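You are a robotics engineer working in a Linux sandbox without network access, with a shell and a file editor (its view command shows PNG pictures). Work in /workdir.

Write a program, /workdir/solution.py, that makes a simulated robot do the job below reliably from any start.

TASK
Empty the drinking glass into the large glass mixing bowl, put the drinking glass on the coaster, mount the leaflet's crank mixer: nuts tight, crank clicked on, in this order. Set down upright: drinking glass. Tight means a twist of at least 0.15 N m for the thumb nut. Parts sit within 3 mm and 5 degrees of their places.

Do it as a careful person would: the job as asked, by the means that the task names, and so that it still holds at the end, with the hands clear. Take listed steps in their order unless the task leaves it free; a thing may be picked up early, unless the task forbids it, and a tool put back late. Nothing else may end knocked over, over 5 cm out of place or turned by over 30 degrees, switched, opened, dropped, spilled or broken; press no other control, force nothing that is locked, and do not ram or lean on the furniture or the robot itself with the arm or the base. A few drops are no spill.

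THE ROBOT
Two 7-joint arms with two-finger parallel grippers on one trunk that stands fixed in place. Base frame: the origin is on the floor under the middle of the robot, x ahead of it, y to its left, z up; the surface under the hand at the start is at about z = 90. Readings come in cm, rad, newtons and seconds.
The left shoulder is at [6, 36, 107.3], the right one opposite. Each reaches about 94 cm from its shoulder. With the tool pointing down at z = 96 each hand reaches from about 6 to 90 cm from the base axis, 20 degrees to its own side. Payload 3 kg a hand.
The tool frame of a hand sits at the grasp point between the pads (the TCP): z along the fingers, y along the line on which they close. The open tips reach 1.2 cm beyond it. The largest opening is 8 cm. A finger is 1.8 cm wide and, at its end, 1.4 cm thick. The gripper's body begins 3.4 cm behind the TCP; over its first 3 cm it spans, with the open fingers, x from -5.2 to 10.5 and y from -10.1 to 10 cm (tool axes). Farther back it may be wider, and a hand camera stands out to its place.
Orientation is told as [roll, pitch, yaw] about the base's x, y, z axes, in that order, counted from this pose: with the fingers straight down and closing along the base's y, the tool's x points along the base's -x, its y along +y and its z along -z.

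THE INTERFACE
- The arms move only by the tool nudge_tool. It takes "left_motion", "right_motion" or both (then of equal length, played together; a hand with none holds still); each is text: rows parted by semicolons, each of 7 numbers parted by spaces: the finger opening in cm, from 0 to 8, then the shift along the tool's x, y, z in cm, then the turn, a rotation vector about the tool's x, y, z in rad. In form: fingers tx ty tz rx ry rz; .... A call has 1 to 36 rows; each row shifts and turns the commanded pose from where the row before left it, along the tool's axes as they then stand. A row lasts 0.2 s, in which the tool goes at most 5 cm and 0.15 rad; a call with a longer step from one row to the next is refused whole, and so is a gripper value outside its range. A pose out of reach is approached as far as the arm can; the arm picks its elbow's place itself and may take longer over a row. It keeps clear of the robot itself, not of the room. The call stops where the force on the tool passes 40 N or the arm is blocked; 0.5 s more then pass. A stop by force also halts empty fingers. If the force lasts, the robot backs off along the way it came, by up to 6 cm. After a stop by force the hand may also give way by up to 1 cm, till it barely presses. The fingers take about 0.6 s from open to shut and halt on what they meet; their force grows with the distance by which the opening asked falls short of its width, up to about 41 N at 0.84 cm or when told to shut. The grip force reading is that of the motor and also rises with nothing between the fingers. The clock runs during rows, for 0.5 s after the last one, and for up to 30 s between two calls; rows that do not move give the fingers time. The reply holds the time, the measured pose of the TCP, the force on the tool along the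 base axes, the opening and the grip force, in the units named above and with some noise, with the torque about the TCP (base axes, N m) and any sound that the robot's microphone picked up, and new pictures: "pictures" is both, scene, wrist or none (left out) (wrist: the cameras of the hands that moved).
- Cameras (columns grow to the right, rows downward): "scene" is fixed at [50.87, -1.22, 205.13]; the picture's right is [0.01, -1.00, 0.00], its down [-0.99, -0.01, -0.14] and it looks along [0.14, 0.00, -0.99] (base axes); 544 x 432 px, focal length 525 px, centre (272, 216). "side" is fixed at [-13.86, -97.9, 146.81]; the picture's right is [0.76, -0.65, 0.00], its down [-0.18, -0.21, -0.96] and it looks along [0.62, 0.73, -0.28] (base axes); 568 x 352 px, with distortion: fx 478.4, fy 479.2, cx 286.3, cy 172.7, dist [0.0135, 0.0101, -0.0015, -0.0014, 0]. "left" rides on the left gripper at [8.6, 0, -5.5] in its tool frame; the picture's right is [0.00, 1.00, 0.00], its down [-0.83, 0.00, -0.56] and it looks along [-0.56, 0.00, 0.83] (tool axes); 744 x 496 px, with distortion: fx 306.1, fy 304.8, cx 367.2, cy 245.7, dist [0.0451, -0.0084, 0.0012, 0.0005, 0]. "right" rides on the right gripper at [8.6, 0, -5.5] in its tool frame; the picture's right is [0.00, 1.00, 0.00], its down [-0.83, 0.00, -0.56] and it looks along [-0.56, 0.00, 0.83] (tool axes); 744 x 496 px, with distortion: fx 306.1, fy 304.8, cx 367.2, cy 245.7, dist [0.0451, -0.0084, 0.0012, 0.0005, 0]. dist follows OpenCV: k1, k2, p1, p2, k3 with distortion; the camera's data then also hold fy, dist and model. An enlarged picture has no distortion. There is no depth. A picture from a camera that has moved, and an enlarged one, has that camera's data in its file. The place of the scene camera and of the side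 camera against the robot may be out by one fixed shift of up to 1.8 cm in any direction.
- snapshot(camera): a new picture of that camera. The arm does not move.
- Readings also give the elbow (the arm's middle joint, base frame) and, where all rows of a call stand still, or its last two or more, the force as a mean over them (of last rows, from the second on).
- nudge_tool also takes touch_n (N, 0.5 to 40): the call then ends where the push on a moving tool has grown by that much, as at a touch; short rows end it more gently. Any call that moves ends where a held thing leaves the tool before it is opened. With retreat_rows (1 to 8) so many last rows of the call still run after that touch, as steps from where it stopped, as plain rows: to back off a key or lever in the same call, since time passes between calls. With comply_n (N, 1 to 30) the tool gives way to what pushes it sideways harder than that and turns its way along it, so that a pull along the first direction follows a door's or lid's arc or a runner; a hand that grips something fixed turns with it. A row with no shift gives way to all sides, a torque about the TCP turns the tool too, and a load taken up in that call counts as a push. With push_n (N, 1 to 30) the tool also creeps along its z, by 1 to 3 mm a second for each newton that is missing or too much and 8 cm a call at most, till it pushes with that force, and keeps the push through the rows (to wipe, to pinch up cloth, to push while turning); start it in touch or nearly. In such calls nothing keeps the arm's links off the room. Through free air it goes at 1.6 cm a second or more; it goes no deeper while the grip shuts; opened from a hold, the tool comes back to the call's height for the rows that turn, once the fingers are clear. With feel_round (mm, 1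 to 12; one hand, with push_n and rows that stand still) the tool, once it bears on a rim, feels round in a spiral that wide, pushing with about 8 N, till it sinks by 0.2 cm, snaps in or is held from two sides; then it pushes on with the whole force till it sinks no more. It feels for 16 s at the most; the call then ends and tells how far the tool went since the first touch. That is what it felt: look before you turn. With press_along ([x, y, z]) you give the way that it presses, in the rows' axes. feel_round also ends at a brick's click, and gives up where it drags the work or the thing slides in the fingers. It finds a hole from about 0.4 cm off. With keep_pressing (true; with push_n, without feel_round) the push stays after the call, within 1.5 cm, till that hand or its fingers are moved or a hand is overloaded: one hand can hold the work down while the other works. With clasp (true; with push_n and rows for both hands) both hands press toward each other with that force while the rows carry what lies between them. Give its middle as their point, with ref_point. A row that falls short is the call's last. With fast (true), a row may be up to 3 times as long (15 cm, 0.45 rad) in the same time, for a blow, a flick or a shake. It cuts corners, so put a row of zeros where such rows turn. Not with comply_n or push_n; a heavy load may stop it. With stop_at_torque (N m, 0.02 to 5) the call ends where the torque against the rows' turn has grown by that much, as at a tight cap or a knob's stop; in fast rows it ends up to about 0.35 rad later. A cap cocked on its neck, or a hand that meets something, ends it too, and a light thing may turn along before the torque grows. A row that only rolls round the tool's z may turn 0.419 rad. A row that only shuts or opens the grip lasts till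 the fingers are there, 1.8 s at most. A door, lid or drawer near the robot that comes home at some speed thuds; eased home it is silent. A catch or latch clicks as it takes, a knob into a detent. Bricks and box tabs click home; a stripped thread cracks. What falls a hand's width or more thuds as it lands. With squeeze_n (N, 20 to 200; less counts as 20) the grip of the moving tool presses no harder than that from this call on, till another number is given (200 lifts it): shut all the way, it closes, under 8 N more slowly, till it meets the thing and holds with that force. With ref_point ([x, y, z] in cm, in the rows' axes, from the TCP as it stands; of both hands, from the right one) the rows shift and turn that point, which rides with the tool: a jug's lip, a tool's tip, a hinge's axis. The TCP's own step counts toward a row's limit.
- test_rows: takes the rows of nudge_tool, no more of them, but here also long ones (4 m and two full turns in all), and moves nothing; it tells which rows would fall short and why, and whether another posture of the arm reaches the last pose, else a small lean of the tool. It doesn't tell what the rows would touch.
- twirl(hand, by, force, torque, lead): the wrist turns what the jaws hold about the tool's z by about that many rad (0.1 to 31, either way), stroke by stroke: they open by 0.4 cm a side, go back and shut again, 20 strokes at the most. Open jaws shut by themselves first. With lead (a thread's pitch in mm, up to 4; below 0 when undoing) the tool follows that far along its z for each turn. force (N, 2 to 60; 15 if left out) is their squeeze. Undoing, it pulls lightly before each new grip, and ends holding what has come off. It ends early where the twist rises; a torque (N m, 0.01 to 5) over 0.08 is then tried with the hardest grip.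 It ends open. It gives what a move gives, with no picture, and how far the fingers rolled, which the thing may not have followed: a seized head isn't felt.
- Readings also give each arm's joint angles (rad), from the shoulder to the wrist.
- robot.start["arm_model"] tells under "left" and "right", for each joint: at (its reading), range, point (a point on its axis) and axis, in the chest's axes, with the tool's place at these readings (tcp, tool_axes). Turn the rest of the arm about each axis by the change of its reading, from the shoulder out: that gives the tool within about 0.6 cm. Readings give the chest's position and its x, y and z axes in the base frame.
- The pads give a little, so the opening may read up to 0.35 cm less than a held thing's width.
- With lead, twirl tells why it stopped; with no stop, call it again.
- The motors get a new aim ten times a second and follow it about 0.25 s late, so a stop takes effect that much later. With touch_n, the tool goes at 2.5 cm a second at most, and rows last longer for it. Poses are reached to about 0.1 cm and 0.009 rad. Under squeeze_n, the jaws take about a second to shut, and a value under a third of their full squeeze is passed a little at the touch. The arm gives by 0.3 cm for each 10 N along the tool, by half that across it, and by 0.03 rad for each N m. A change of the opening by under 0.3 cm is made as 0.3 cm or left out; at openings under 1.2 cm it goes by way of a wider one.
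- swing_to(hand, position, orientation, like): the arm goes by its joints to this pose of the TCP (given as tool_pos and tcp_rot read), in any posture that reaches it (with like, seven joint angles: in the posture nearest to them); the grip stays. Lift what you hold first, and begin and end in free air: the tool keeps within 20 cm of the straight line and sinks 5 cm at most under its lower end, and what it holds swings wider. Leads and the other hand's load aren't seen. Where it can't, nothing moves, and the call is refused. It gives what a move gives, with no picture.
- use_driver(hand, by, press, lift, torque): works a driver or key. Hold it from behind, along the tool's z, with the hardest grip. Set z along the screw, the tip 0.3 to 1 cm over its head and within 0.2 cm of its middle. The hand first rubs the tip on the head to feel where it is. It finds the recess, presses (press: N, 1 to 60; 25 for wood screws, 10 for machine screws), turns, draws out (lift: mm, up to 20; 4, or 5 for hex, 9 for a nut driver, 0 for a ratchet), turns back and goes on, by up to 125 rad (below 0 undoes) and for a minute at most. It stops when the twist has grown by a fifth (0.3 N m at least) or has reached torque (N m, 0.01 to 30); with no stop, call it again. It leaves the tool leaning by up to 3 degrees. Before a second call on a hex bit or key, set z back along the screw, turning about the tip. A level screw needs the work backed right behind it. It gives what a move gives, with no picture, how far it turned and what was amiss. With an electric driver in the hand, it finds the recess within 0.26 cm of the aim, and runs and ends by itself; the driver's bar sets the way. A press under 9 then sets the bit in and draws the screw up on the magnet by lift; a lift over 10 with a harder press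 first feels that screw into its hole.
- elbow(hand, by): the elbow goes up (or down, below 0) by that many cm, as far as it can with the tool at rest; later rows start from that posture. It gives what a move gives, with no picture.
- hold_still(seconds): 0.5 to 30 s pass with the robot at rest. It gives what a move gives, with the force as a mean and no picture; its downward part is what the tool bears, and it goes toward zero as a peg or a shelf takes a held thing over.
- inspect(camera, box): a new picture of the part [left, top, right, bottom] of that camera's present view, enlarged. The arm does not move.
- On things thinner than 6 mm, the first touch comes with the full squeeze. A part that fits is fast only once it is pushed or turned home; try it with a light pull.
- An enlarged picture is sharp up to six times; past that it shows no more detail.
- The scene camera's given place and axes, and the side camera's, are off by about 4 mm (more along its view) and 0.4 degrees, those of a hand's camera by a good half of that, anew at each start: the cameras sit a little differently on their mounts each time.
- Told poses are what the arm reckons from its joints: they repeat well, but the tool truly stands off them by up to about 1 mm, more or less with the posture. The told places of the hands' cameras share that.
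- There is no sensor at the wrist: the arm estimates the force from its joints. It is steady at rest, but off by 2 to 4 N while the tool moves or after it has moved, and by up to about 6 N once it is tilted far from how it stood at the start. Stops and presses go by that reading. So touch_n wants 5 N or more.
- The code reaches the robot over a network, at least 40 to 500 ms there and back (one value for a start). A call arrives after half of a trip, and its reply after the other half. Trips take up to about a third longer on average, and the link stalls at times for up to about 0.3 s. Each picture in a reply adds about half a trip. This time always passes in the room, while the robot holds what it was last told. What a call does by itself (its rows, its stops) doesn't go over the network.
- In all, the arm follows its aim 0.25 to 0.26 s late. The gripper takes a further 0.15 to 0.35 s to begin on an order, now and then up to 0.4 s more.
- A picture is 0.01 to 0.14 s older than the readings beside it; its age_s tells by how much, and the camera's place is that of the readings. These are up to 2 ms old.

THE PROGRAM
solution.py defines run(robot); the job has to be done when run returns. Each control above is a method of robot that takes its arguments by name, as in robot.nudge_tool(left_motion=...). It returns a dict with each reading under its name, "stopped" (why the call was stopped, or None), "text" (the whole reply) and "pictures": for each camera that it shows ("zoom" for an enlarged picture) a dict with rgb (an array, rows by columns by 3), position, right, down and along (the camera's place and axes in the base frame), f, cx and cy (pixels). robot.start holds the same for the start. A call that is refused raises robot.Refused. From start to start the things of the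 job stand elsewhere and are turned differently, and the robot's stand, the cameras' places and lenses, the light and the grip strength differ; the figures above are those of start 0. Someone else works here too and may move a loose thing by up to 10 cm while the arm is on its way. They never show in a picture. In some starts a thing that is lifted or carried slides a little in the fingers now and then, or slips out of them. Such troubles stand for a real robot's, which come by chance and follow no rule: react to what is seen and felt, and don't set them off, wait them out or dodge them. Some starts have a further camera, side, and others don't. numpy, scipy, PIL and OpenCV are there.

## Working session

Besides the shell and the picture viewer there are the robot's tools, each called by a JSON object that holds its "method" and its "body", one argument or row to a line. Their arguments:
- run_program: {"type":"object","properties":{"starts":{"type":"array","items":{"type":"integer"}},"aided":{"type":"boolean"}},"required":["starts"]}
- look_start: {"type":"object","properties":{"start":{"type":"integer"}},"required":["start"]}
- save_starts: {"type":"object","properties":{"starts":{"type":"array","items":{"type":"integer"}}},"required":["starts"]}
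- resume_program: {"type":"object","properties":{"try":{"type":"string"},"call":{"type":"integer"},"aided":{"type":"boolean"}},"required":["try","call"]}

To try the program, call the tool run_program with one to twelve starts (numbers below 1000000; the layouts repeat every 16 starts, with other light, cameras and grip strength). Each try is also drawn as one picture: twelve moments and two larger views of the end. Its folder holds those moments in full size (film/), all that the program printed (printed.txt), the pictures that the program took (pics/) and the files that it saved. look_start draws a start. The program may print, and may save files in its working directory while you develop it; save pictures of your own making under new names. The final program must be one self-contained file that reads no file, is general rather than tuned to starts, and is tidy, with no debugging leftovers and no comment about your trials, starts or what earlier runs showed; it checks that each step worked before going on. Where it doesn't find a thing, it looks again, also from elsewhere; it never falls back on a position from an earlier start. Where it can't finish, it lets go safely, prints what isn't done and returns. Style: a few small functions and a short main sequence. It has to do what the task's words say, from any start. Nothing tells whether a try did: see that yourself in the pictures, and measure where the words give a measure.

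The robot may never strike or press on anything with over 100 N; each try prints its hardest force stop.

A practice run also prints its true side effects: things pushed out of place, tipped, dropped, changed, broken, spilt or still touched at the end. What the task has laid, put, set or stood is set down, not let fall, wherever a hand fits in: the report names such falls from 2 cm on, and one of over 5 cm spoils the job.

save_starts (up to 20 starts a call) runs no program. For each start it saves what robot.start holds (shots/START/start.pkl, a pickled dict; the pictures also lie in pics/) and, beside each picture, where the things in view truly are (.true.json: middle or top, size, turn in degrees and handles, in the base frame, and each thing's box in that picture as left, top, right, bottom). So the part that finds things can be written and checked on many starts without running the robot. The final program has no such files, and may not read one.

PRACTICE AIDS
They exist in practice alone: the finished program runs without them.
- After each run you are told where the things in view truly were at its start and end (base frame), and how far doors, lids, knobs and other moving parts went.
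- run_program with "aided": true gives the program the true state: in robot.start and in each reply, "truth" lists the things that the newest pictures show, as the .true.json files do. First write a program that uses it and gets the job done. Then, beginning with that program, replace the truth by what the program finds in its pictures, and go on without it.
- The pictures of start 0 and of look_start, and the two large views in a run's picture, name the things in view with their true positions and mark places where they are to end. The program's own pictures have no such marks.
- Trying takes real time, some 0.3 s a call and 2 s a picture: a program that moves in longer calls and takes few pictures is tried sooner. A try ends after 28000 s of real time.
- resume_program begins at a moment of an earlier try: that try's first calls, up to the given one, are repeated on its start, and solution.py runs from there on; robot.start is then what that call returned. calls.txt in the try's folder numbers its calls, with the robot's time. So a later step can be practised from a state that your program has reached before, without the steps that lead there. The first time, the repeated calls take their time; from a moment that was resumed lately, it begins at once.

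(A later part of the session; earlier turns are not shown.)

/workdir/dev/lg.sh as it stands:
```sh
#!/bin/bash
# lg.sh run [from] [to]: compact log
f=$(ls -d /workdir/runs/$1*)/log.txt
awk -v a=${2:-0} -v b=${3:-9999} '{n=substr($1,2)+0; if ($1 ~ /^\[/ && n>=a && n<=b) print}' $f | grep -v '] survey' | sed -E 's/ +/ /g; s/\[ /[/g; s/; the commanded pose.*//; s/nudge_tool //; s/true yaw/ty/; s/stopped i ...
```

{"method": "run_program", "body": {
  "starts": [80,81,82,83,84,85,86,87,89,90],
  "aided": true
}}

```text
start 80: the program ran to its end; ended at 575 s after 349 calls; force stops 0; side effects: none; picture: runs/032_start80/film.png
truly, at the start (base frame, cm): drinking glass middle [75.4, -22.1, 95.4], turned -91.0 degrees; large glass mixing bowl middle [75.0, -5.0, 95.2], turned -90.0 degrees; coaster top [82.5, -35.5, 90.5], turned -105.0 degrees; mixer bridge middle [69.0, 26.5, 93.3], turned 0.0 degrees; beater middle [74.0, 8.8, 92.0], turned 107.0 degrees; beater middle [88.8, 24.3, 92.0], turned -138.0 degrees; gearbox middle [60.6, 17.1, 93.1], turned 169.0 degrees; thumb nut middle [59.1, -25.4, 91.6], turned -87.0 degrees; thumb nut middle [61.1, -30.3, 91.6], turned 165.0 degrees; crank middle [66.2, -25.8, 92.0], turned -70.0 degrees
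truly, at the end (base frame, cm): drinking glass middle [75.4, -22.1, 95.4], turned -91.0 degrees; large glass mixing bowl middle [75.0, -5.0, 95.2], turned -90.0 degrees; coaster top [82.5, -35.5, 90.5], turned -105.0 degrees; mixer bridge middle [74.8, -4.9, 101.6], turned -90.0 degrees; beater middle [74.0, 8.7, 92.0], turned 104.0 degrees; beater middle [88.8, 24.3, 92.0], turned -138.0 degrees; gearbox middle [74.8, -5.0, 104.3], turned 91.0 degrees; thumb nut middle [74.7, 3.3, 103.8], turned -73.0 degrees; thumb nut middle [74.8, -13.1, 103.8], turned -159.0 degrees; crank middle [66.2, -25.8, 92.0], turned -70.0 degrees
truly, parts that move: kitchen scale tare button slides from 0 (shut) to 2 (open) mm: -0 at the start, -0 to -0 on the way, -0 at the end
the held thing left the tool
the right arm fell short: out of reach
the nut cannot be taken as planned

start 81: the program ran to its end; ended at 332 s after 183 calls; force stops 0; side effects: none; picture: runs/032_start81/film.png
truly, at the start (base frame, cm): drinking glass middle [66.4, -2.8, 95.4], turned -90.0 degrees; large glass mixing bowl middle [59.0, 15.2, 95.2], turned -92.0 degrees; coaster top [69.9, -18.3, 90.5], turned -117.0 degrees; mixer bridge middle [59.0, 46.5, 93.3], turned 0.0 degrees; beater middle [79.4, 28.6, 91.6], turned 146.0 degrees; beater middle [75.3, 45.2, 92.4], turned -179.0 degrees; gearbox middle [55.9, 36.0, 93.1], turned 0.0 degrees; thumb nut middle [49.0, -5.7, 91.6], turned -87.0 degrees; thumb nut middle [51.1, -10.6, 91.6], turned -1.0 degrees; crank middle [55.7, -8.9, 93.1], turned -87.0 degrees; crank board middle [52.7, -9.0, 90.8], turned -87.0 degrees
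truly, at the end (base frame, cm): drinking glass middle [66.4, -2.8, 95.4], turned -90.0 degrees; large glass mixing bowl middle [59.0, 15.2, 95.2], turned -92.0 degrees; coaster top [69.9, -18.3, 90.5], turned -117.0 degrees; mixer bridge middle [58.9, 15.1, 101.6], turned -90.0 degrees; beater middle [79.4, 28.6, 91.6], turned 146.0 degrees; beater middle [76.3, 45.1, 92.4], turned -179.0 degrees; gearbox middle [58.9, 15.2, 104.3], turned -90.0 degrees; thumb nut middle [49.0, -5.7, 91.6], turned -87.0 degrees; thumb nut middle [51.1, -10.6, 91.6], turned -1.0 degrees; crank middle [55.7, -8.9, 93.1], turned -87.0 degrees; glass flour bowl middle [59.0, -31.5, 94.5], turned -70.0 degrees; balloon whisk middle [62.8, 57.5, 92.2], turned 4.0 degrees; rubber spatula middle [58.0, -49.0, 90.6], turned 3.0 degrees; mixer board middle [62.5, 41.0, 95.6], turned -90.0 degrees; pastry brush middle [59.0, -56.5, 90.6], turned -4.0 degrees
the held thing left the tool
the held thing left the tool

start 82: the program ran to its end; ended at 593 s after 344 calls; force stops 0; side effects: none; picture: runs/032_start82/film.png
truly, at the start (base frame, cm): drinking glass middle [70.6, -22.9, 95.4], turned -80.0 degrees; large glass mixing bowl middle [70.0, -5.0, 95.2], turned -90.0 degrees; coaster top [74.6, -36.8, 90.5], turned -96.0 degrees; mixer bridge middle [63.9, 26.4, 93.3], turned 0.0 degrees; beater middle [73.8, 14.7, 97.4], turned -90.0 degrees; beater middle [82.2, 21.3, 92.0], turned 79.0 degrees; gearbox middle [58.7, 13.3, 93.1], turned -169.0 degrees; thumb nut middle [53.7, -26.0, 91.6], turned -90.0 degrees; thumb nut middle [53.7, -33.0, 91.6], turned -90.0 degrees; crank middle [61.9, -34.0, 91.8], turned -170.0 degrees; mixer board middle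 [67.4, 20.9, 95.6], turned -90.0 degrees; balloon whisk middle [67.8, 37.5, 92.2], turned 4.0 degrees
truly, at the end (base frame, cm): drinking glass middle [70.6, -22.9, 95.4], turned -80.0 degrees; large glass mixing bowl middle [70.0, -5.0, 95.2], turned -90.0 degrees; coaster top [74.6, -36.8, 90.5], turned -96.0 degrees; mixer bridge middle [70.1, -4.9, 101.7], turned 90.0 degrees; beater middle [70.0, -2.8, 97.5], turned -100.0 degrees; beater middle [70.1, -7.1, 97.5], turned 88.0 degrees; gearbox middle [58.6, 13.3, 93.1], turned -169.0 degrees; thumb nut middle [53.7, -26.0, 91.6], turned -90.0 degrees; thumb nut middle [53.7, -33.0, 91.6], turned -90.0 degrees; crank middle [61.9, -34.0, 91.8], turned -170.0 degrees; kitchen scale tare button middle [54.4, 57.5, 91.9], slid to -0.0 (shut 0.0, open 0.2); glass flour bowl middle [64.0, -51.5, 94.5], turned -70.0 degrees; balloon whisk middle [67.8, 37.5, 92.2], turned 4.0 degrees; crank board middle [57.2, -29.5, 90.8], turned -90.0 degrees
truly, parts that move: kitchen scale tare button slides from 0 (shut) to 2 (open) mm: -0 at the start, -0 to -0 on the way, -0 at the end
the left arm fell short: the held thing left the tool
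the fingers have no good hold on the beater
the left arm fell short: the held thing left the tool
the left arm fell short: the held thing left the tool

start 83: the program ran to its end; ended at 682 s after 395 calls; force stops 0; side effects: none; picture: runs/032_start83/film.png
truly, at the start (base frame, cm): drinking glass middle [78.6, -12.5, 95.4], turned -86.0 degrees; large glass mixing bowl middle [75.0, 5.0, 95.2], turned -90.0 degrees; coaster top [85.4, -27.7, 90.5], turned -102.0 degrees; mixer bridge middle [69.0, 36.5, 93.3], turned 0.0 degrees; beater middle [60.6, 1.3, 91.7], turned 19.0 degrees; beater middle [61.3, 17.1, 92.1], turned 39.0 degrees; gearbox middle [65.9, 26.0, 93.1], turned 0.0 degrees; thumb nut middle [58.0, -15.9, 91.6], turned -85.0 degrees; thumb nut middle [58.6, -22.8, 91.6], turned -85.0 degrees; crank middle [63.9, -18.1, 92.0], turned -75.0 degrees; mixer board middle [72.5, 31.0, 95.6], turned -90.0 degrees; balloon whisk middle [72.8, 47.5, 92.2], turned 4.0 degrees
truly, at the end (base frame, cm): drinking glass middle [78.6, -12.5, 95.4], turned -86.0 degrees; large glass mixing bowl middle [75.0, 5.0, 95.2], turned -90.0 degrees; coaster top [85.4, -27.7, 90.5], turned -102.0 degrees; mixer bridge middle [75.0, 5.1, 101.6], turned -90.0 degrees; beater middle [60.6, 1.3, 91.7], turned 19.0 degrees; beater middle [61.3, 17.1, 92.1], turned 39.0 degrees; gearbox middle [75.1, 5.2, 104.3], turned -90.0 degrees; thumb nut middle [20.1, -6.4, 5.9], turned 6.0 degrees; thumb nut middle [75.0, -3.1, 103.8], turned -85.0 degrees; crank middle [75.0, 8.1, 107.7], turned 91.0 degrees
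truly, parts that move: kitchen scale tare button slides from 0 (shut) to 2 (open) mm: -0 at the start, -0 to -0 on the way, -0 at the end
the left arm fell short: stopped in row 4 (left hand): the held thing left the tool; the commanded pose is now the measured one
the held thing left the tool
the left arm fell short: stopped in row 5 (left hand): the held thing left the tool; the commanded pose is now the measured one
the held thing left the tool

start 84: the program ran to its end; ended at 1171 s after 588 calls; force stops 0; side effects: none; picture: runs/032_start84/film.png
truly, at the start (base frame, cm): drinking glass middle [73.4, -3.3, 95.4], turned -83.0 degrees; large glass mixing bowl middle [70.0, 15.0, 95.2], turned -90.0 degrees; coaster top [72.5, -19.7, 90.5], turned -95.0 degrees; mixer bridge middle [65.1, 46.1, 93.3], turned -1.0 degrees; beater middle [74.9, 34.3, 97.4], turned -91.0 degrees; beater middle [81.7, 34.3, 97.4], turned -91.0 degrees; gearbox middle [61.9, 35.7, 93.1], turned -1.0 degrees; thumb nut middle [53.5, -4.8, 91.6], turned -81.0 degrees; thumb nut middle [54.6, -11.7, 91.6], turned -81.0 degrees; crank middle [60.8, -5.7, 92.0], turned -124.0 degrees; crank board middle [57.5, -7.7, 90.8], turned -81.0 degrees; glass flour bowl middle [64.0, -31.5, 94.5], turned -70.0 degrees
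truly, at the end (base frame, cm): drinking glass middle [73.4, -3.3, 95.4], turned -83.0 degrees; large glass mixing bowl middle [70.0, 15.0, 95.2], turned -90.0 degrees; coaster top [72.5, -19.7, 90.5], turned -95.0 degrees; mixer bridge middle [69.8, 15.1, 101.6], turned -91.0 degrees; beater middle [74.9, 34.3, 97.4], turned -91.0 degrees; beater middle [81.7, 34.3, 97.4], turned -91.0 degrees; gearbox middle [69.8, 15.0, 104.3], turned -91.0 degrees; thumb nut middle [69.6, 6.9, 103.8], turned -138.0 degrees; thumb nut middle [69.9, 23.3, 103.8], turned -81.0 degrees; crank middle [60.8, -5.7, 92.0], turned -124.0 degrees; glass flour bowl middle [64.0, -31.5, 94.5], turned -70.0 degrees; balloon whisk middle [67.8, 57.5, 92.2], turned 4.0 degrees
the held thing left the tool
the nut does not go home
the held thing left the tool
the nut does not go home
the nut cannot be taken as planned

start 85: the program ran to its end; ended at 335 s after 169 calls; force stops 0; side effects: none; picture: runs/032_start85/film.png
truly, at the start (base frame, cm): drinking glass middle [82.2, -15.8, 95.4], turned -154.0 degrees; large glass mixing bowl middle [53.2, -0.8, 95.2], turned 0.0 degrees; coaster top [79.8, -32.4, 90.5], turned -120.0 degrees; mixer bridge middle [64.0, 31.5, 93.3], turned 0.0 degrees; beater middle [77.8, 9.0, 91.7], turned 12.0 degrees; beater middle [82.6, 23.3, 92.2], turned 107.0 degrees; gearbox middle [60.9, 21.0, 93.1], turned 0.0 degrees; thumb nut middle [53.4, -19.6, 91.6], turned -92.0 degrees; thumb nut middle [53.1, -26.6, 91.6], turned -92.0 degrees; crank middle [59.0, -20.7, 92.0], turned 88.0 degrees; crank board middle [56.7, -23.3, 90.8], turned -92.0 degrees
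truly, at the end (base frame, cm): drinking glass middle [82.2, -15.8, 95.4], turned -154.0 degrees; large glass mixing bowl middle [53.2, -0.8, 95.2], turned 0.0 degrees; coaster top [79.8, -32.4, 90.5], turned -120.0 degrees; mixer bridge middle [53.2, -0.7, 101.6], turned 90.0 degrees; beater middle [77.5, 8.9, 91.6], turned 12.0 degrees; beater middle [82.6, 23.3, 92.2], turned 107.0 degrees; gearbox middle [53.2, -0.7, 104.3], turned 90.0 degrees; thumb nut middle [53.4, -19.6, 91.6], turned -92.0 degrees; thumb nut middle [53.1, -26.6, 91.6], turned -92.0 degrees; crank middle [59.0, -20.7, 92.0], turned 88.0 degrees; kitchen scale tare button middle [54.4, 62.5, 91.9], slid to -0.0 (shut 0.0, open 0.2); glass flour bowl middle [64.0, -46.5, 94.5], turned -70.0 degrees; balloon whisk middle [67.8, 42.5, 92.2], turned 4.0 degrees
truly, parts that move: kitchen scale tare button slides from 0 (shut) to 2 (open) mm: -0 at the start, -0 to -0 on the way, -0 at the end
the held thing left the tool
the held thing left the tool

start 86: the program ran to its end; ended at 246 s after 167 calls; force stops 0; side effects: mx bridge is still touched; picture: runs/032_start86/film.png
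truly, at the start (base frame, cm): drinking glass middle [78.7, -22.2, 95.4], turned -177.0 degrees; large glass mixing bowl middle [70.0, -5.0, 95.2], turned -90.0 degrees; coaster top [77.7, -36.8, 90.5], turned -64.0 degrees; mixer bridge middle [59.4, 25.8, 93.3], turned 0.0 degrees; beater middle [78.3, 22.5, 92.1], turned -84.0 degrees; beater middle [76.1, 14.0, 97.4], turned -90.0 degrees; gearbox middle [56.3, 15.3, 93.1], turned 0.0 degrees; thumb nut middle [53.0, -28.0, 91.6], turned -97.0 degrees; thumb nut middle [53.9, -32.4, 91.6], turned -76.0 degrees; crank middle [59.0, -24.0, 92.0], turned -61.0 degrees
truly, at the end (base frame, cm): drinking glass middle [78.7, -22.2, 95.4], turned -177.0 degrees; large glass mixing bowl middle [70.0, -5.0, 95.2], turned -90.0 degrees; coaster top [77.7, -36.8, 90.5], turned -64.0 degrees; mixer bridge middle [70.1, -5.3, 103.8], turned -90.0 degrees; beater middle [78.3, 22.5, 92.1], turned -84.0 degrees; beater middle [76.1, 14.0, 97.4], turned -90.0 degrees; gearbox middle [56.3, 15.3, 93.1], turned 0.0 degrees; thumb nut middle [53.0, -28.0, 91.6], turned -97.0 degrees; thumb nut middle [53.9, -32.4, 91.6], turned -76.0 degrees; crank middle [59.0, -24.0, 92.0], turned -61.0 degrees; mixer board middle [62.9, 20.2, 95.6], turned -90.0 degrees; mixer leaflet middle [101.0, -6.8, 103.3], turned -81.0 degrees; crank board middle [56.4, -28.1, 90.8], turned -76.0 degrees; balloon whisk middle [67.8, 37.5, 92.2], turned 4.0 degrees; coaster middle [77.7, -36.8, 90.3], turned -64.0 degrees; glass flour bowl middle [64.0, -51.5, 94.5], turned -70.0 degrees
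truly, parts that move: kitchen scale tare button slides from 0 (shut) to 2 (open) mm: -0 at the start, -0 to -0 on the way, -0 at the end
the bowl may not be where it was
the bowl is not where it was
the bowl is not where it was
the bowl is not where it was

start 87: the program ran to its end; ended at 1021 s after 537 calls; force stops 0; side effects: none; picture: runs/032_start87/film.png
truly, at the start (base frame, cm): drinking glass middle [74.2, -24.2, 95.4], turned -2.0 degrees; large glass mixing bowl middle [63.6, -3.8, 95.2], turned 2.0 degrees; coaster top [68.5, -37.2, 90.5], turned -84.0 degrees; mixer bridge middle [59.0, 26.5, 93.3], turned 0.0 degrees; beater middle [78.7, -0.9, 91.7], turned 1.0 degrees; beater middle [75.7, 14.8, 97.4], turned -90.0 degrees; gearbox middle [48.8, 14.7, 93.1], turned -6.0 degrees; thumb nut middle [48.4, -25.9, 91.6], turned -81.0 degrees; thumb nut middle [49.6, -32.8, 91.6], turned -81.0 degrees; crank middle [55.4, -28.3, 93.1], turned -81.0 degrees; mixer board middle [62.5, 21.0, 95.6], turned -90.0 degrees
truly, at the end (base frame, cm): drinking glass middle [74.2, -24.2, 95.4], turned -2.0 degrees; large glass mixing bowl middle [63.6, -3.8, 95.2], turned 2.0 degrees; coaster top [68.5, -37.2, 90.5], turned -84.0 degrees; mixer bridge middle [63.6, -4.0, 101.6], turned -90.0 degrees; beater middle [78.7, -0.9, 91.7], turned 1.0 degrees; beater middle [75.7, 14.8, 97.4], turned -90.0 degrees; gearbox middle [63.6, -4.1, 104.3], turned -90.0 degrees; thumb nut middle [63.6, -12.2, 103.8], turned -98.0 degrees; thumb nut middle [49.6, -32.8, 91.6], turned -81.0 degrees; crank middle [63.6, -1.2, 107.7], turned 90.0 degrees; kitchen scale tare button middle [49.4, 57.5, 91.9], slid to -0.0 (shut 0.0,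 open 0.2); glass flour bowl middle [59.0, -51.5, 94.5], turned -70.0 degrees; balloon whisk middle [62.8, 37.5, 92.2], turned 4.0 degrees; crank board middle [52.5, -28.8, 90.8], turned -81.0 degrees; tablespoon middle [59.0, 46.0, 90.9], turned -2.0 degrees
truly, parts that move: kitchen scale tare button slides from 0 (shut) to 2 (open) mm: -0 at the start, -0 to -0 on the way, -0 at the end
the held thing left the tool
the nut does not go home
the held thing left the tool
the crank is not where it was

start 89: the program ran to its end; ended at 292 s after 169 calls; force stops 0; side effects: none; picture: runs/032_start89/film.png
truly, at the start (base frame, cm): drinking glass middle [65.9, -14.3, 95.4], turned -91.0 degrees; large glass mixing bowl middle [65.0, 5.0, 95.2], turned -90.0 degrees; coaster top [69.6, -28.4, 90.5], turned -101.0 degrees; mixer bridge middle [59.0, 36.5, 93.3], turned 0.0 degrees; beater middle [68.0, 27.9, 97.1], turned 123.0 degrees; beater middle [77.7, 29.6, 92.1], turned 110.0 degrees; gearbox middle [52.4, 23.3, 93.1], turned 180.0 degrees; thumb nut middle [48.6, -15.2, 91.6], turned -94.0 degrees; thumb nut middle [43.9, -37.1, 90.8], turned -169.0 degrees; crank middle [54.8, -19.2, 93.1], turned -94.0 degrees; glass flour bowl middle [59.0, -41.5, 94.5], turned -70.0 degrees; crank board middle [51.8, -18.9, 90.8], turned -94.0 degrees
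truly, at the end (base frame, cm): drinking glass middle [65.9, -14.3, 95.4], turned -91.0 degrees; large glass mixing bowl middle [65.0, 5.0, 95.2], turned -90.0 degrees; coaster top [69.6, -28.4, 90.5], turned -101.0 degrees; mixer bridge middle [64.9, 4.9, 101.6], turned 90.0 degrees; beater middle [69.4, 23.8, 92.4], turned -177.0 degrees; beater middle [77.7, 29.6, 92.1], turned 110.0 degrees; gearbox middle [64.9, 4.9, 104.3], turned -90.0 degrees; thumb nut middle [48.6, -15.2, 91.6], turned -94.0 degrees; thumb nut middle [43.9, -37.1, 90.8], turned -169.0 degrees; crank middle [54.8, -19.2, 93.1], turned -94.0 degrees; glass flour bowl middle [59.0, -41.5, 94.5], turned -70.0 degrees; balloon whisk middle [62.8, 47.5, 92.2], turned 4.0 degrees; kitchen scale tare button middle [49.4, 67.5, 91.9], slid to -0.0 (shut 0.0, open 0.2)
truly, parts that move: kitchen scale tare button slides from 0 (shut) to 2 (open) mm: -0 at the start, -0 to -0 on the way, -0 at the end
the held thing left the tool
the held thing left the tool

start 90: the program ran to its end; ended at 704 s after 392 calls; force stops 0; side effects: none; picture: runs/032_start90/film.png
truly, at the start (base frame, cm): drinking glass middle [73.8, -13.8, 95.4], turned -97.0 degrees; large glass mixing bowl middle [70.0, 5.0, 95.2], turned -90.0 degrees; coaster top [80.2, -28.1, 90.5], turned -109.0 degrees; mixer bridge middle [64.0, 36.5, 93.3], turned 0.0 degrees; beater middle [80.2, 21.5, 92.1], turned 0.0 degrees; beater middle [81.4, 30.0, 92.4], turned -113.0 degrees; gearbox middle [60.9, 26.0, 93.1], turned 0.0 degrees; thumb nut middle [53.7, -16.0, 91.6], turned -90.0 degrees; thumb nut middle [53.7, -23.0, 91.6], turned -90.0 degrees; crank middle [62.6, -17.9, 92.0],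 turned 116.0 degrees; glass flour bowl middle [64.0, -41.5, 94.5], turned -70.0 degrees; crank board middle [57.2, -19.5, 90.8], turned -90.0 degrees; mixer board middle [67.5, 31.0, 95.6], turned -90.0 degrees
truly, at the end (base frame, cm): drinking glass middle [73.8, -13.8, 95.4], turned -97.0 degrees; large glass mixing bowl middle [70.0, 5.1, 95.2], turned -91.0 degrees; coaster top [80.2, -28.1, 90.5], turned -109.0 degrees; mixer bridge middle [70.4, 5.2, 101.7], turned -89.0 degrees; beater middle [70.4, 3.1, 97.5], turned 79.0 degrees; beater middle [70.2, 7.2, 97.5], turned -101.0 degrees; gearbox middle [60.9, 26.0, 93.1], turned 0.0 degrees; thumb nut middle [53.7, -16.0, 91.6], turned -90.0 degrees; thumb nut middle [53.7, -23.0, 91.6], turned -90.0 degrees; crank middle [62.6, -17.9, 92.0], turned 116.0 degrees; glass flour bowl middle [64.0, -41.5, 94.5], turned -70.0 degrees; balloon whisk middle [67.8, 47.5, 92.2], turned 4.0 degrees; kitchen scale tare button middle [54.4, 67.5, 91.9], slid to -0.0 (shut 0.0, open 0.2)
truly, parts that move: kitchen scale tare button slides from 0 (shut) to 2 (open) mm: -0 at the start, -0 to -0 on the way, -0 at the end
the left arm fell short: the held thing left the tool
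the left arm fell short: the held thing left the tool
the left arm fell short: the held thing left the tool
the bowl had to be slid away from the beater
```

```bash
cd /workdir; wc -l src/*; W=200 dev/lg.sh 032_start86 | tail -50
```

```text
  171 src/a_geo.py
   89 src/b_shapes.py
  131 src/c_vis.py
  299 src/d_find.py
  148 src/e_arm.py
  332 src/f_plan.py
  415 src/g_job.py
  192 src/h_main.py
 1777 total
[0] VARIANT [2, 3, 4, 5] {'beater': 3} /workdir/runs/032_start86
[0] ==== step 0 mount bridge clock 0 real 0
[32] meas bowl [0.93] n1 moved 0.15 at [70.07 -4.96 95.15] yaw -0.1 tilt 0.0 ERR [0.07 0.04 -0.05] ty -90.0 tilt 0
[35] planned in 1 s
[35] approach bridge left w 4.8 use 2 [54.49 25.72 92.9 ] lean 20 yaw 180 None
[38] meas bridge [0.79] n1 moved 0.24 at [59.28 25.78 93.2 ] yaw -0.4 tilt 0.0 ERR [-0.12 -0.02 -0.1 ] ty 0.0 tilt 0
[41] meas bridge [0.79] n2 moved 0.06 at [59.27 25.78 93.2 ] yaw -0.4 tilt 0.0 ERR [-0.13 -0.02 -0.1 ] ty 0.0 tilt 0
[42] at [54.28 25.85 92.94] lean 20 yaw 180 q [1.74 -0.52 -1.62 2.52 -1.23 0.55 -2.05]
[44] meas bridge [0.78] n1 moved 0.11 at [59.21 25.78 93.2 ] yaw -0.4 tilt 0.0 ERR [-0.19 -0.02 -0.1 ] ty 0.0 tilt 0
[44] closed 4.76 35.7
[46] held bridge [0.68, 0.7, 0.72] 0.72 slid 0.08 w 4.76 at [59.16 25.8 99.06] yaw -0.4 tilt 0.2 ERR [-0.24 -0. -0.04] ty 0.0 tilt 0
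[49] lower bridge on bowl [70.1 0.01 101.32] lean 19 yaw 90
[51] held bridge [0.72, 0.71, 0.76] 0.76 slid 0.03 w 4.76 at [70.06 -4.99 104.66] yaw -89.7 tilt 0.4 ERR [-0.04 0.21 -0.04] ty -90.0 tilt 0
[51] TROUBLE in measure the bowl may not be where it was [0.1]
[51] PRINT the bowl may not be where it was
[51] LETGO
[53] held bridge [0.71, 0.71, 0.76] 0.76 slid 0.03 w 4.76 at [70.07 -4.98 104.65] yaw -89.7 tilt 0.3 ERR [-0.03 0.22 -0.05] ty -90.0 tilt 0
[83] meas bowl [0.93] n1 moved 0.07 at [70.07 -4.95 95.15] yaw -0.1 tilt 0.0 ERR [0.07 0.05 -0.05] ty -90.0 tilt 0
[87] lower bridge on bowl [70.12 0.05 101.35] lean 20 yaw 90
[89] held bridge [0.32, 0.52, 0.78] 0.78 slid 1.66 w 4.76 at [70.12 -5.12 103.98] yaw -90.2 tilt 4.8 ERR [0.02 0.18 -0.02] ty -90.0 tilt 5
[89] meas bowl [0.16] n1 moved 0.00 at [70.07 -4.95 95.15] yaw -0.1 tilt 0.0 ERR [0.07 0.05 -0.05] ty -90.0 tilt 0
[91] held bridge [0.77, 0.78, 0.77] 0.78 slid 0.02 w 4.76 at [70.01 -4.96 104.61] yaw -90.2 tilt 0.4 ERR [0.01 0.14 0.01] ty -90.0 tilt 1
[91] TROUBLE in measure the bowl is not where it was [0.18, 0.18, 0.18, 0.18, 0.18, 0.09, 0.18]
[91] PRINT the bowl is not where it was
[91] LETGO
[93] held bridge [0.77, 0.77, 0.77] 0.77 slid 0.02 w 4.76 at [70.03 -4.93 104.66] yaw -90.2 tilt 0.5 ERR [0.03 0.17 -0.04] ty -90.0 tilt 1
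[123] meas bowl [0.93] n1 moved 0.15 at [70.07 -4.93 95.15] yaw -0.0 tilt 0.0 ERR [0.07 0.07 -0.05] ty -90.0 tilt 0
[127] lower bridge on bowl [70.09 0.14 101.6 ] lean 24 yaw 90
[129] held bridge [0.42, 0.57, 0.78] 0.78 slid 1.30 w 4.76 at [70.09 -5.02 104.07] yaw -89.8 tilt 3.6 ERR [-0.01 0.28 -0.03] ty -90.0 tilt 4
[129] TROUBLE in measure the bowl is not where it was [0.18, 0.09, 0.17, 0.17, 0.18, 0.1, 0.1]
[129] PRINT the bowl is not where it was
[129] LETGO
[131] held bridge [0.78, 0.78, 0.77] 0.78 slid 0.01 w 4.76 at [70.09 -5.01 104.07] yaw -89.8 tilt 3.6 ERR [-0.01 0.29 -0.03] ty -90.0 tilt 4
[161] meas bowl [0.93] n1 moved 0.14 at [70.07 -4.93 95.15] yaw -0.0 tilt 0.0 ERR [0.07 0.07 -0.05] ty -90.0 tilt 0
[165] lower bridge on bowl [70.14 0.2 101.84] lean 28 yaw 89
[167] held bridge [0.3, 0.4, 0.76] 0.76 slid 2.19 w 4.76 at [70.11 -5.09 103.8 ] yaw -90.2 tilt 6.3 ERR [0.01 0.21 0. ] ty -90.0 tilt 7
[167] TROUBLE in measure the bowl is not where it was [0.18, 0.09, 0.11, 0.18, 0.18, 0.18, 0.18]
[167] PRINT the bowl is not where it was
[167] ABORT
[167] end clock 245.9 real 531
```

```bash
cd /workdir; cat src/g_job.py
```

```text
# ---------------------------------------------------------------- looking, taking and putting

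# Where a hand looks the table over from: x, y on its own side, z and pitch.
LOOKOUTS = [(52, 34, 128, 0.3), (68, 30, 124, 0.15), (68, 8, 122, 0), (50, 8, 128, 0.3)]
# For each part: what it goes on, its poses there and how far above them it is clear of that.
MOUNTS = {
    'glass': ('coaster', [all_ways(shift(z=0.6), 24)], 2),
    'bridge': ('bowl', [all_ways(turn(Z, pi / 2) @ shift(z=11.35), 2)], 3),
    'beater': ('bridge', [[shift(x) @ spin for spin in all_ways(shift(), 24)] for x in (HOLE, -HOLE)], 10.6),
    'gearbox': ('bridge', [all_ways(shift(z=0.68), 2)], 3.2),
    'nut': ('bridge', [[shift(x) @ spin for spin in all_ways(shift(z=1.68), 24)] for x in (STUD, -STUD)], 2.2),
    'crank': ('gearbox', [all_ways(shift(z=4.1), 2)], 1.7),
}
# A held part may be as it was, have sagged or have turned: the support that each needs more, and the doubt.
SLIDES = [(0, [0.03] * 3 + [0.003] * 3), (0.02, [0.04, 0.04, 0.6] + [0.003] * 3), (0.06, [0.4] * 3 + [0.12] * 3)]
# Larger slips: out of the fingers and about their line, or down and about any axis of the tool.
PIVOTS = [turn(Y, angle / 10) @ shift(side / 2, 0, out)
          for angle, side, out in product(range(-10, 11), range(-2, 3), np.arange(0, 3, 0.4))]
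TWISTS = [(shift(z=-sag), turn(axis, angle)) for sag, axis, angle in product((0, 1), (X, Y, Z), (-0.6, -0.3, 0.3, 0.6))]
# Where a part is tried, along the tool's x and y, till it goes home.
AIMS = [(0, 0), (0.13, 0), (-0.13, 0), (0, 0.13), (0, -0.13), *product((0.18, -0.18), repeat=2)]


class Cell:
    """The arms and what is known of the table.

    missed: things where they were last known. glimpses: near views in which one was missed.
    failed: tool poses of grasps that did not work. planned: the stops for the part that was last taken.
    slid: how far the bowl has been slid aside."""

    def __init__(self, robot):
        self.robot, self.arms = robot, [Arm(robot, side) for side in ('left', 'right')]
        self.things, self.missed, self.failed, self.glimpses = [], [], [], []
        self.surveys, self.slid, self.bowl_doubted = 0, np.zeros(3), False
        self.clutter = self.places = self.planned = None
        self.table = Thing('coaster', shift(z=TABLE))

    def all(self, kind, loose=False):
        found = [thing for thing in self.things if thing.kind == kind and not (loose and thing.base)]
        if not found:
            raise Trouble(f'the {kind} is not to be seen')
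        return found

    def holder(self):
        return next((arm for arm in self.arms if arm.held), None)

    def others(self, *but):
        return [thing for thing in self.things if thing not in (*but, *[arm.held for arm in self.arms])]

    def screens(self, *but):
        return [(thing.shape, thing.pose) for thing in self.others(*but) if thing.kind not in ('glass', 'side bowl')]

    def room(self, *but):
        return Room(self.others(*but), self.clutter)

    def stack(self, thing):
        """A thing and all that is seated on it."""
        return [thing, *[part for rider in self.things if rider.base is thing for part in self.stack(rider)]]

    def relocate(self, thing, pose):
        """Moves a thing with all that is on it. The seated gearbox takes the bridge along."""
        change = pose @ inv(thing.pose)
        for part in self.stack(thing.kind == 'gearbox' and thing.base or thing):
            part.pose = change @ part.pose

    def route(self, arm, goal):
        """A way to a pose high over the table, or None."""
        route = self.things and self.room().route(arm, arm.joints, arm.pose, goal, round(arm.width, 1), arm.load, -2)
        way = route[0] if route else [shift(z=max(0, 122 - arm.pose[2, 3])) @ arm.pose, goal]
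        return way if arm.reaches(way) else None

    def make_way(self, arm=None):
        """Parks the arms but this one and one that steadies something."""
        for other in self.arms:
            if other is not arm and not other.exit and norm(place(other.pose) - place(other.park)) > 2:
                if way := self.route(other, other.park):
                    other.go(*way)
                if not other.held and (not way or abs(other.joints - HOME).max() > 0.8):
                    other.swing_home()

    def survey(self):
        """Looks the table over, each time from other places, and finds anew what is not where it was."""
        views, self.glimpses, self.planned = self.glimpses, [], None
        back, yaw = [(0, 0), (8, 0.4), (3, -0.4)][self.surveys % 3]
        for arm in self.arms:
            self.make_way(arm)
            shots = []
            if not arm.held and arm.opening < 8:
                arm.set_fingers(8)
            for x, y, z, pitch in LOOKOUTS:
                if way := self.route(arm, tool_pose((x - back, y * arm.sign, z), yaw * arm.sign, 0 if arm.held else pitch)):
                    arm.go(*way)
                shots.append((arm.snapshot(), arm.pose))
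            if not self.surveys:
                arm.calibrate(shots)
            views += [arm.view(*shot) for shot in shots]
        self.surveys += 1
        lost = [thing for thing in self.others() if not thing.base and not self.finds_again(thing, views)]
        known = [thing for thing in self.things if thing not in lost]
        self.missed += lost
        self.things = find_things(views, known, self.missed)
        for old in lost:
            new = next((thing for thing in self.things[len(known):] if thing.kind == old.kind), None)
            if new and len(self.stack(old)) > 1:
                self.relocate(old, shift(*new.at - old.at) @ old.pose)
                self.things[self.things.index(new)], old.score = old, new.score
            elif not new and old.kind not in MOUNTS:
                self.things.append(old)
        self.clutter, self.places = find_clutter(views, self.others())

    def finds_again(self, thing, views):
        screens = screens_of(self.others(thing))
        pose, score = thing.refit(best_views(views, thing.middle, 4, []) or views, doubt_of(thing.kind, thing.pose), screens)
        return min(score, thing.score) > NEEDED[thing.kind] and thing.distance(pose) < 0.8

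    def look(self, arm):
        """A view from the arm's camera. The hold on its load is measured in it."""
        picture = arm.snapshot()
        if arm.held:
            self.measure_hold(arm, arm.view(picture, arm.pose, False))
        return arm.view(picture, arm.pose)

    def measure_hold(self, arm, view):
        def refit(cost, doubt, guess=None):
            pose = part.refit([view], doubt, screens, shift(*place(arm.pose)), guess)[0]
            return pose, support(match_edges(part.shape, pose, view, 0.06, screens), 0.08, shown) - cost
        part, screens, start = arm.held, self.screens(), inv(arm.grasp.pose)
        shown = match_edges(part.shape, part.pose, view, 0.06, screens)[:, 8].sum()
        finds, firm = [refit(*slide) for slide in SLIDES], False
        if part.kind == 'glass':
            # It tapers, so the opening tells how far it has sunk in the fingers.
            sunk = 5 * (arm.width - arm.held_width)
            finds.append(refit(*SLIDES[1], arm.pose @ start @ shift(z=-sunk)))
            firm = sunk < 0.4
        if max(score for _, score in finds) < 0.6 and not firm:
            guesses = likeliest(part.shape, [arm.pose @ pivot @ start for pivot in PIVOTS], [view], shown)
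            finds += [refit(0.12, [0.4] * 3 + [0.03] * 3, guess) for guess in guesses[:8]]
        if max(score for _, score in finds) < 0.35 and part.kind != 'glass':
            finds += [refit(0.17, SLIDES[2][1], sag @ arm.pose @ twist @ arm.grip) for sag, twist in TWISTS]
        pose, score = max(finds, key=lambda find: find[1])
        if score < 0.25 and not firm or arm.width < 0.2:
            raise Trouble(f'the {part.kind} has slipped in the hand')
        part.pose, arm.grip = pose, inv(arm.pose) @ pose

    def measure(self, thing, views):
        """Sets a thing's pose from near views. Tells how far that is from the one known before."""
        screens = self.screens(thing)
        if thing.kind == 'bowl' and views[-1].camera[2, 2] > -0.97:
            return self.mind_bowl(thing, views)
        if max(view.sees(apply(thing.pose, thing.shape.cloud), screens).mean() for view in views) < 0.05:
            return 0
        pose, score = thing.search(views, screens)
        if score < 0.27:
            thing.score, self.glimpses = 0, views[-1:]
            raise Trouble(f'the {thing.kind} is not where it was')
        moved = thing.distance(pose)
        # The coaster is measured better from afar than past the glass.
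        if thing.kind == 'coaster' and moved < 0.5:
            return 0
        if stands_level(thing.kind, thing.pose) and stands_level(thing.kind, pose):
            pose = shift(*place(pose)[:2], thing.at[2]) @ turn(Z, heading(pose[:3, 0]))
        self.relocate(thing, pose)
        return moved

    def mind_bowl(self, bowl, views):
        """Seen aslant, the rim is too faint to be measured. It can raise a doubt, but only once in a row."""
        pose, score = bowl.refit(views, doubt_of('bowl', bowl.pose), self.screens(bowl))
        doubted, self.bowl_doubted = self.bowl_doubted, score < 0.12 or bowl.distance(pose) > 1.2
        if self.bowl_doubted and not doubted:
            raise Trouble('the bowl may not be where it was')
        return 0

    def overview(self):
        """Measures the bowl from straight above, where its rim shows truly, and returns that view."""
        bowl = self.all('bowl')[0]
        free = sorted([arm for arm in self.arms if not arm.held], key=lambda arm: -arm.sign * bowl.at[1])
        for arm, yaw in product(free, (0, 0.6, 1.2, 1.6)):
            tool = tool_pose((0, 0, 0), yaw * arm.sign, 0.6)
            tool = shift(*bowl.at + 36 * Z - apply(tool, CAMERA)) @ tool
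            if arm.stretch(tool) < 78:
                self.make_way(arm)
                if way := self.route(arm, tool):
                    arm.set_fingers(8)
                    arm.go(*way)
                    view = self.look(arm)
                    self.measure(bowl, [view])
                    return view
        raise Trouble('the bowl is out of reach')

    def seats(self, kind):
        """The seats for a kind of part that are still free."""
        base, sites, depth = MOUNTS[kind]
        base = self.all(base)[0]
        taken = [thing.at for thing in self.things if thing.kind == kind and thing.base]
        return [Seat(base, poses, depth) for poses in sites if all(norm(place(base.pose @ poses[0]) - at) > 2 for at in taken)]

    def note_seat(self, part):
        """Notes a loose part as seated if it lies in one of its places."""
        for seat in self.seats(part.kind):
            pose = min(seat.base.pose @ np.array(seat.poses), key=part.distance)
            if part.distance(pose) < (0.4 if part.kind == 'glass' else 0.9):
                part.base, part.pose = seat.base, pose

    def bare_place(self, x, y):
        return tuple(min(self.places, key=lambda spot: norm(spot - (x, y))))

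    def stops(self, part):
        """The seats for a part, then places on the table to take it anew, each with the test that it leads on."""
        room, stops = self.room(part), [(self.seats(part.kind), None)]
        spots = {self.bare_place(*wish) for wish in ((56, 0), (52, 18), (52, -18), (42, 0))}
        for poses in rests(part):
            def leads_on(arm, grip, pose, seats=stops[-1][0], use=MOUNT if len(stops) == 1 else CARRY, known={}):
                if (key := (use, pose.tobytes())) not in known:
                    staged = Thing(part.kind, toppled(part.kind, pose))
                    known[key] = plan_move(room, open_grasps(self.arms, staged, use, []), staged, seats, None, [1.0])
                return known[key]
            stops.append(([Seat(self.table, [shift(*spot) @ pose for pose in poses], 2) for spot in spots], leads_on))
        return stops

    def plan(self, parts, suits=None):
        """A part, and a plan that takes it to its seat, or else to a stop on the way, or else pushes it free; or None."""
        self.make_way()
        for level, part in product(range(3), parts):
            room, stops = self.room(part), self.stops(part)
            if level < len(stops):
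                choices = open_grasps(self.arms, part, CARRY if level else MOUNT, self.failed)
                plan = plan_move(room, choices, part, stops[level][0], stops[level][1] or suits)
            else:
                plan = part.kind == 'beater' and plan_shove(room, open_grasps(self.arms, part, SHOVE, self.failed), part)
            if plan:
                self.planned = stops
                return part, plan
        self.failed.clear()

    def reach_for(self, part, choices):
        """Brings an open hand round the bowl or a part on it, by the first arm and grasp that will do. Returns the arm."""
        room = self.room(*self.stack(part.base)) if part.base else self.room()
        for arm, grasp in choices:
            self.make_way(arm)
            if (entry := plan_entry(room, arm, part, grasp, 0.3)) and arm.reaches(entry[0] + entry[1]):
                self.approach(room, part, Plan(arm, grasp, *entry[:2]))
                return arm
        raise Trouble(f'no hand can get at the {part.kind}')

    def approach(self, room, part, plan):
        """Brings the open hand round a part, minding the part on the way."""
        arm, grasp = plan.arm, plan.grasp
        self.failed.append(plan.entry[-1])
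        arm.set_fingers(grasp.opening)
        arm.go(*plan.way)
        views = [self.look(arm)]
        self.measure(part, views)
        tool = part.pose @ grasp.pose
        if norm(rotvec(tool, plan.entry[-1])) > 0.35 or room.hand_gap(shift(z=0.3) @ tool, grasp.opening) < 0.1:
            raise Trouble(f'the {part.kind} cannot be taken as planned')
        steps = [place(pose - plan.entry[-1]) for pose in plan.entry[:-1]]
        entry = [shift(*step) @ tool for step in (*steps, 0.8 * unit(steps[-1]))]
        arm.go(entry[0])
        arm.grasp, arm.exit = grasp, entry[-2::-1]
        if not all(map(arm.creep, entry[1:])):
            raise Trouble(f'the hand met something on its way to the {part.kind}')
        self.measure(part, [*views, self.look(arm)])
        if norm(rotvec(part.pose @ grasp.pose, tool)) > 0.25 or not arm.creep(part.pose @ grasp.pose):
            raise Trouble(f'the hand does not get round the {part.kind}')
        self.failed.pop()

    def close(self, arm, part):
        """Shuts the hand on a part and measures the part as the fingers have lined it up."""
        arm.set_fingers(0)
        off_middle = apply(inv(arm.pose) @ part.pose, place(arm.grasp.pose))[1]
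        self.relocate(part, shift(*-off_middle * arm.pose[:3, 1]) @ part.pose)
        self.failed.append(arm.pose)
        if arm.width < 0.2 or abs(arm.width - arm.grasp.width) > 0.8 or self.measure(part, [self.look(arm)]) > 1.6:
            part.score = 0
            raise Trouble(f'the fingers have no good hold on the {part.kind}')
        self.failed.pop()

    def take(self, part, plan):
        arm = plan.arm
        self.approach(self.room(part), part, plan)
        if plan.push is not None:
            self.failed.append(arm.pose)
            arm.drag(plan.push, 6)
            raise Trouble(f'the {part.kind} had to be pushed free')
        self.close(arm, part)
        arm.held, arm.grip, arm.held_width = part, inv(arm.pose) @ part.pose, arm.width
        for least in (1.0, 0.6, 0.3, 0):
            if lift := plan_lift(self.room(), arm, arm.joints, arm.pose, part, arm.grip, round(arm.width, 1), least):
                break
        else:
            self.failed.append(arm.pose)
            raise Trouble(f'there is no way to lift the {part.kind}')
        arm.exit = []
        arm.go(*lift[0], step=2.5)
        self.look(arm)
        return arm

    def align(self, arm, seat, pose, height, asides=()):
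        """Brings the load to a height over its seat, by what the camera shows of both."""
        def hover():
            return shift(z=height) @ seat.base.pose @ pose @ inv(arm.grip)
        views, room = [], self.room()
        for aside in asides:
            tool = shift(*unit(hover()[:3, 1] * [1, 1, 0]) * aside) @ hover()
            if room.trace(arm, arm.joints, [arm.pose, tool], round(arm.width, 1), arm.load) is not None:
                arm.go(tool)
                views.append(self.look(arm))
        for _ in range(4):
            if norm(rotvec(hover(), arm.pose)) > 0.35:
                break
            arm.go(hover())
            views.append(self.look(arm))
            if seat.base is not self.table:
                self.measure(seat.base, views)
            if arm.held.distance(hover() @ arm.grip) < 0.4:
                return
        raise Trouble(f'the {arm.held.kind} does not come into line')

    def sink(self, arm, tool, top, bottom, step):
        """Goes down between two heights over a tool pose, first by short steps that steer it onto the plumb line."""
        return all(arm.feel(shift(z=z) @ tool, step=step) < 0.3 for z in (top - 0.2, top - 0.5, top - 0.8, bottom))

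    def lower(self, arm, seat, pose, offset):
        """Lowers the load onto its seat, offset along the tool's x and y. Tells whether it went all the way."""
        part, staged, height = arm.held, seat.base is self.table, seat.depth
        self.align(arm, seat, pose, height, (3.5, -3.5) * (not staged and part.kind in ('gearbox', 'nut', 'crank')))
        if height > 5:
            if not self.sink(arm, seat.base.pose @ pose @ inv(arm.grip), height, 2.4, 0.4):
                return False
            self.align(arm, seat, pose, height := 2.4)
        goal = seat.base.pose @ pose
        self.sink(arm, goal @ inv(arm.grip) @ shift(*offset), height, -0.3, 0.12)
        self.look(arm)
        return abs(apply(part.pose, part.shape.corners) - apply(goal, part.shape.corners))[:, 2].max() < (1 if staged else 0.45)

    def release(self, arm, part):
        """Opens the hand and draws it off. A glass that has slipped is wedged by its rim, so the hand first slides down it."""
        wedged, arm.held, arm.exit = arm.held and arm.glass_slipped, None, []
        arm.set_fingers(release_opening(arm.grasp))
        if wedged:
            arm.move(part.pose @ arm.grasp.pose, step=0.3, angle=0.05, touch_n=30)
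        steps = exit_steps(arm, arm.pose, part.pose, arm.grasp)
        arm.go(*[shift(*step * (1.3 if wedged else 1)) @ arm.pose for step in steps], step=2)

    def put(self, arm):
        """Puts the load on its seat, or else at a stop on the way."""
        self.make_way(arm)
        part, room, stops = arm.held, self.room(), (self.planned or self.stops(arm.held))[arm.grasp.use < MOUNT:]
        for stop in stops + [(seats, None) for seats, suits in stops if suits]:
            if delivery := plan_delivery(room, arm, arm.joints, [arm.pose], part.shape, arm.grip, arm.grasp, *stop, 0.3):
                break
        else:
            self.set_down(arm)
            raise Trouble(f'there is no way to carry the {part.kind} on')
        seat, pose, way = delivery
        arm.go(*way, step=2.5 if seat.base is self.table or part.kind == 'glass' else 4)
        for offset in AIMS:
            if self.lower(arm, seat, pose, offset):
                break
            arm.go(shift(z=seat.depth + (seat.base.pose @ pose)[2, 3] - part.at[2]) @ arm.pose, step=1)
        else:
            (self.set_down if seat.base is self.table else self.put_aside)(arm)
            raise Trouble(f'the {part.kind} does not go home')
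        if part.kind == 'crank' and seat.base is not self.table:
            self.click(arm)
            part.base, pose = seat.base, shift(z=-0.7) @ pose
        self.release(arm, part)
        part.pose = seat.base.pose @ pose
        if not part.base:
            self.measure(part, [self.look(arm)])
        if seat.base is self.table:
            part.settle(self.things)

    def put_aside(self, arm):
        arm.grasp = arm.grasp._replace(use=CARRY)
        self.put(arm)

    def click(self, arm):
        clicked = (any('snap' in arm.send(np.zeros((8, 6)), push_n=push)['text'] for push in (20, 30))
                   or 'snap' in arm.send([(0, 0, 0.04, 0, 0, 0)] * 8)['text'])
        arm.send(np.zeros((8, 6)), push_n=5)
        if not clicked:
            raise Trouble('the crank does not click on')

    def set_down(self, arm):
        """Lowers the load onto a bare place till it touches, the glass upright, and lets go."""
        part, spot = arm.held, self.bare_place(46, 18 * arm.sign)
        tilt = unit(np.cross(part.pose[:3, 2], Z)) * np.arccos(min(1, part.pose[2, 2])) * (part.kind == 'glass')
        arm.move(shift(z=max(0, 120 - arm.pose[2, 3])) @ about(place(arm.pose), turn(tilt)) @ arm.pose)
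        arm.go(shift(*spot - part.middle[:2]) @ arm.pose)
        arm.feel(shift(z=TABLE + 1 - arm.pose[2, 3]) @ arm.pose, step=0.4)
        self.release(arm, part)

    def let_go(self):
        """Frees the hands from what they are round, and from a load that has slipped out of place."""
        reply = self.robot.hold_still(seconds=1)
        for arm in self.arms:
            arm.read(reply)
            if arm.held and arm.width < 0.2:
                self.things.remove(arm.held)
                self.missed.append(arm.held)
                arm.held = None
            if way := arm.exit:
                arm.held, arm.exit = None, []
                arm.set_fingers(arm.grasp.opening)
                arm.move(*way, step=1)
        if arm := self.holder():
            try:
                self.look(arm)
            except Trouble:
                return self.set_down(arm)
            if arm.glass_slipped:
                self.put_aside(arm)
```

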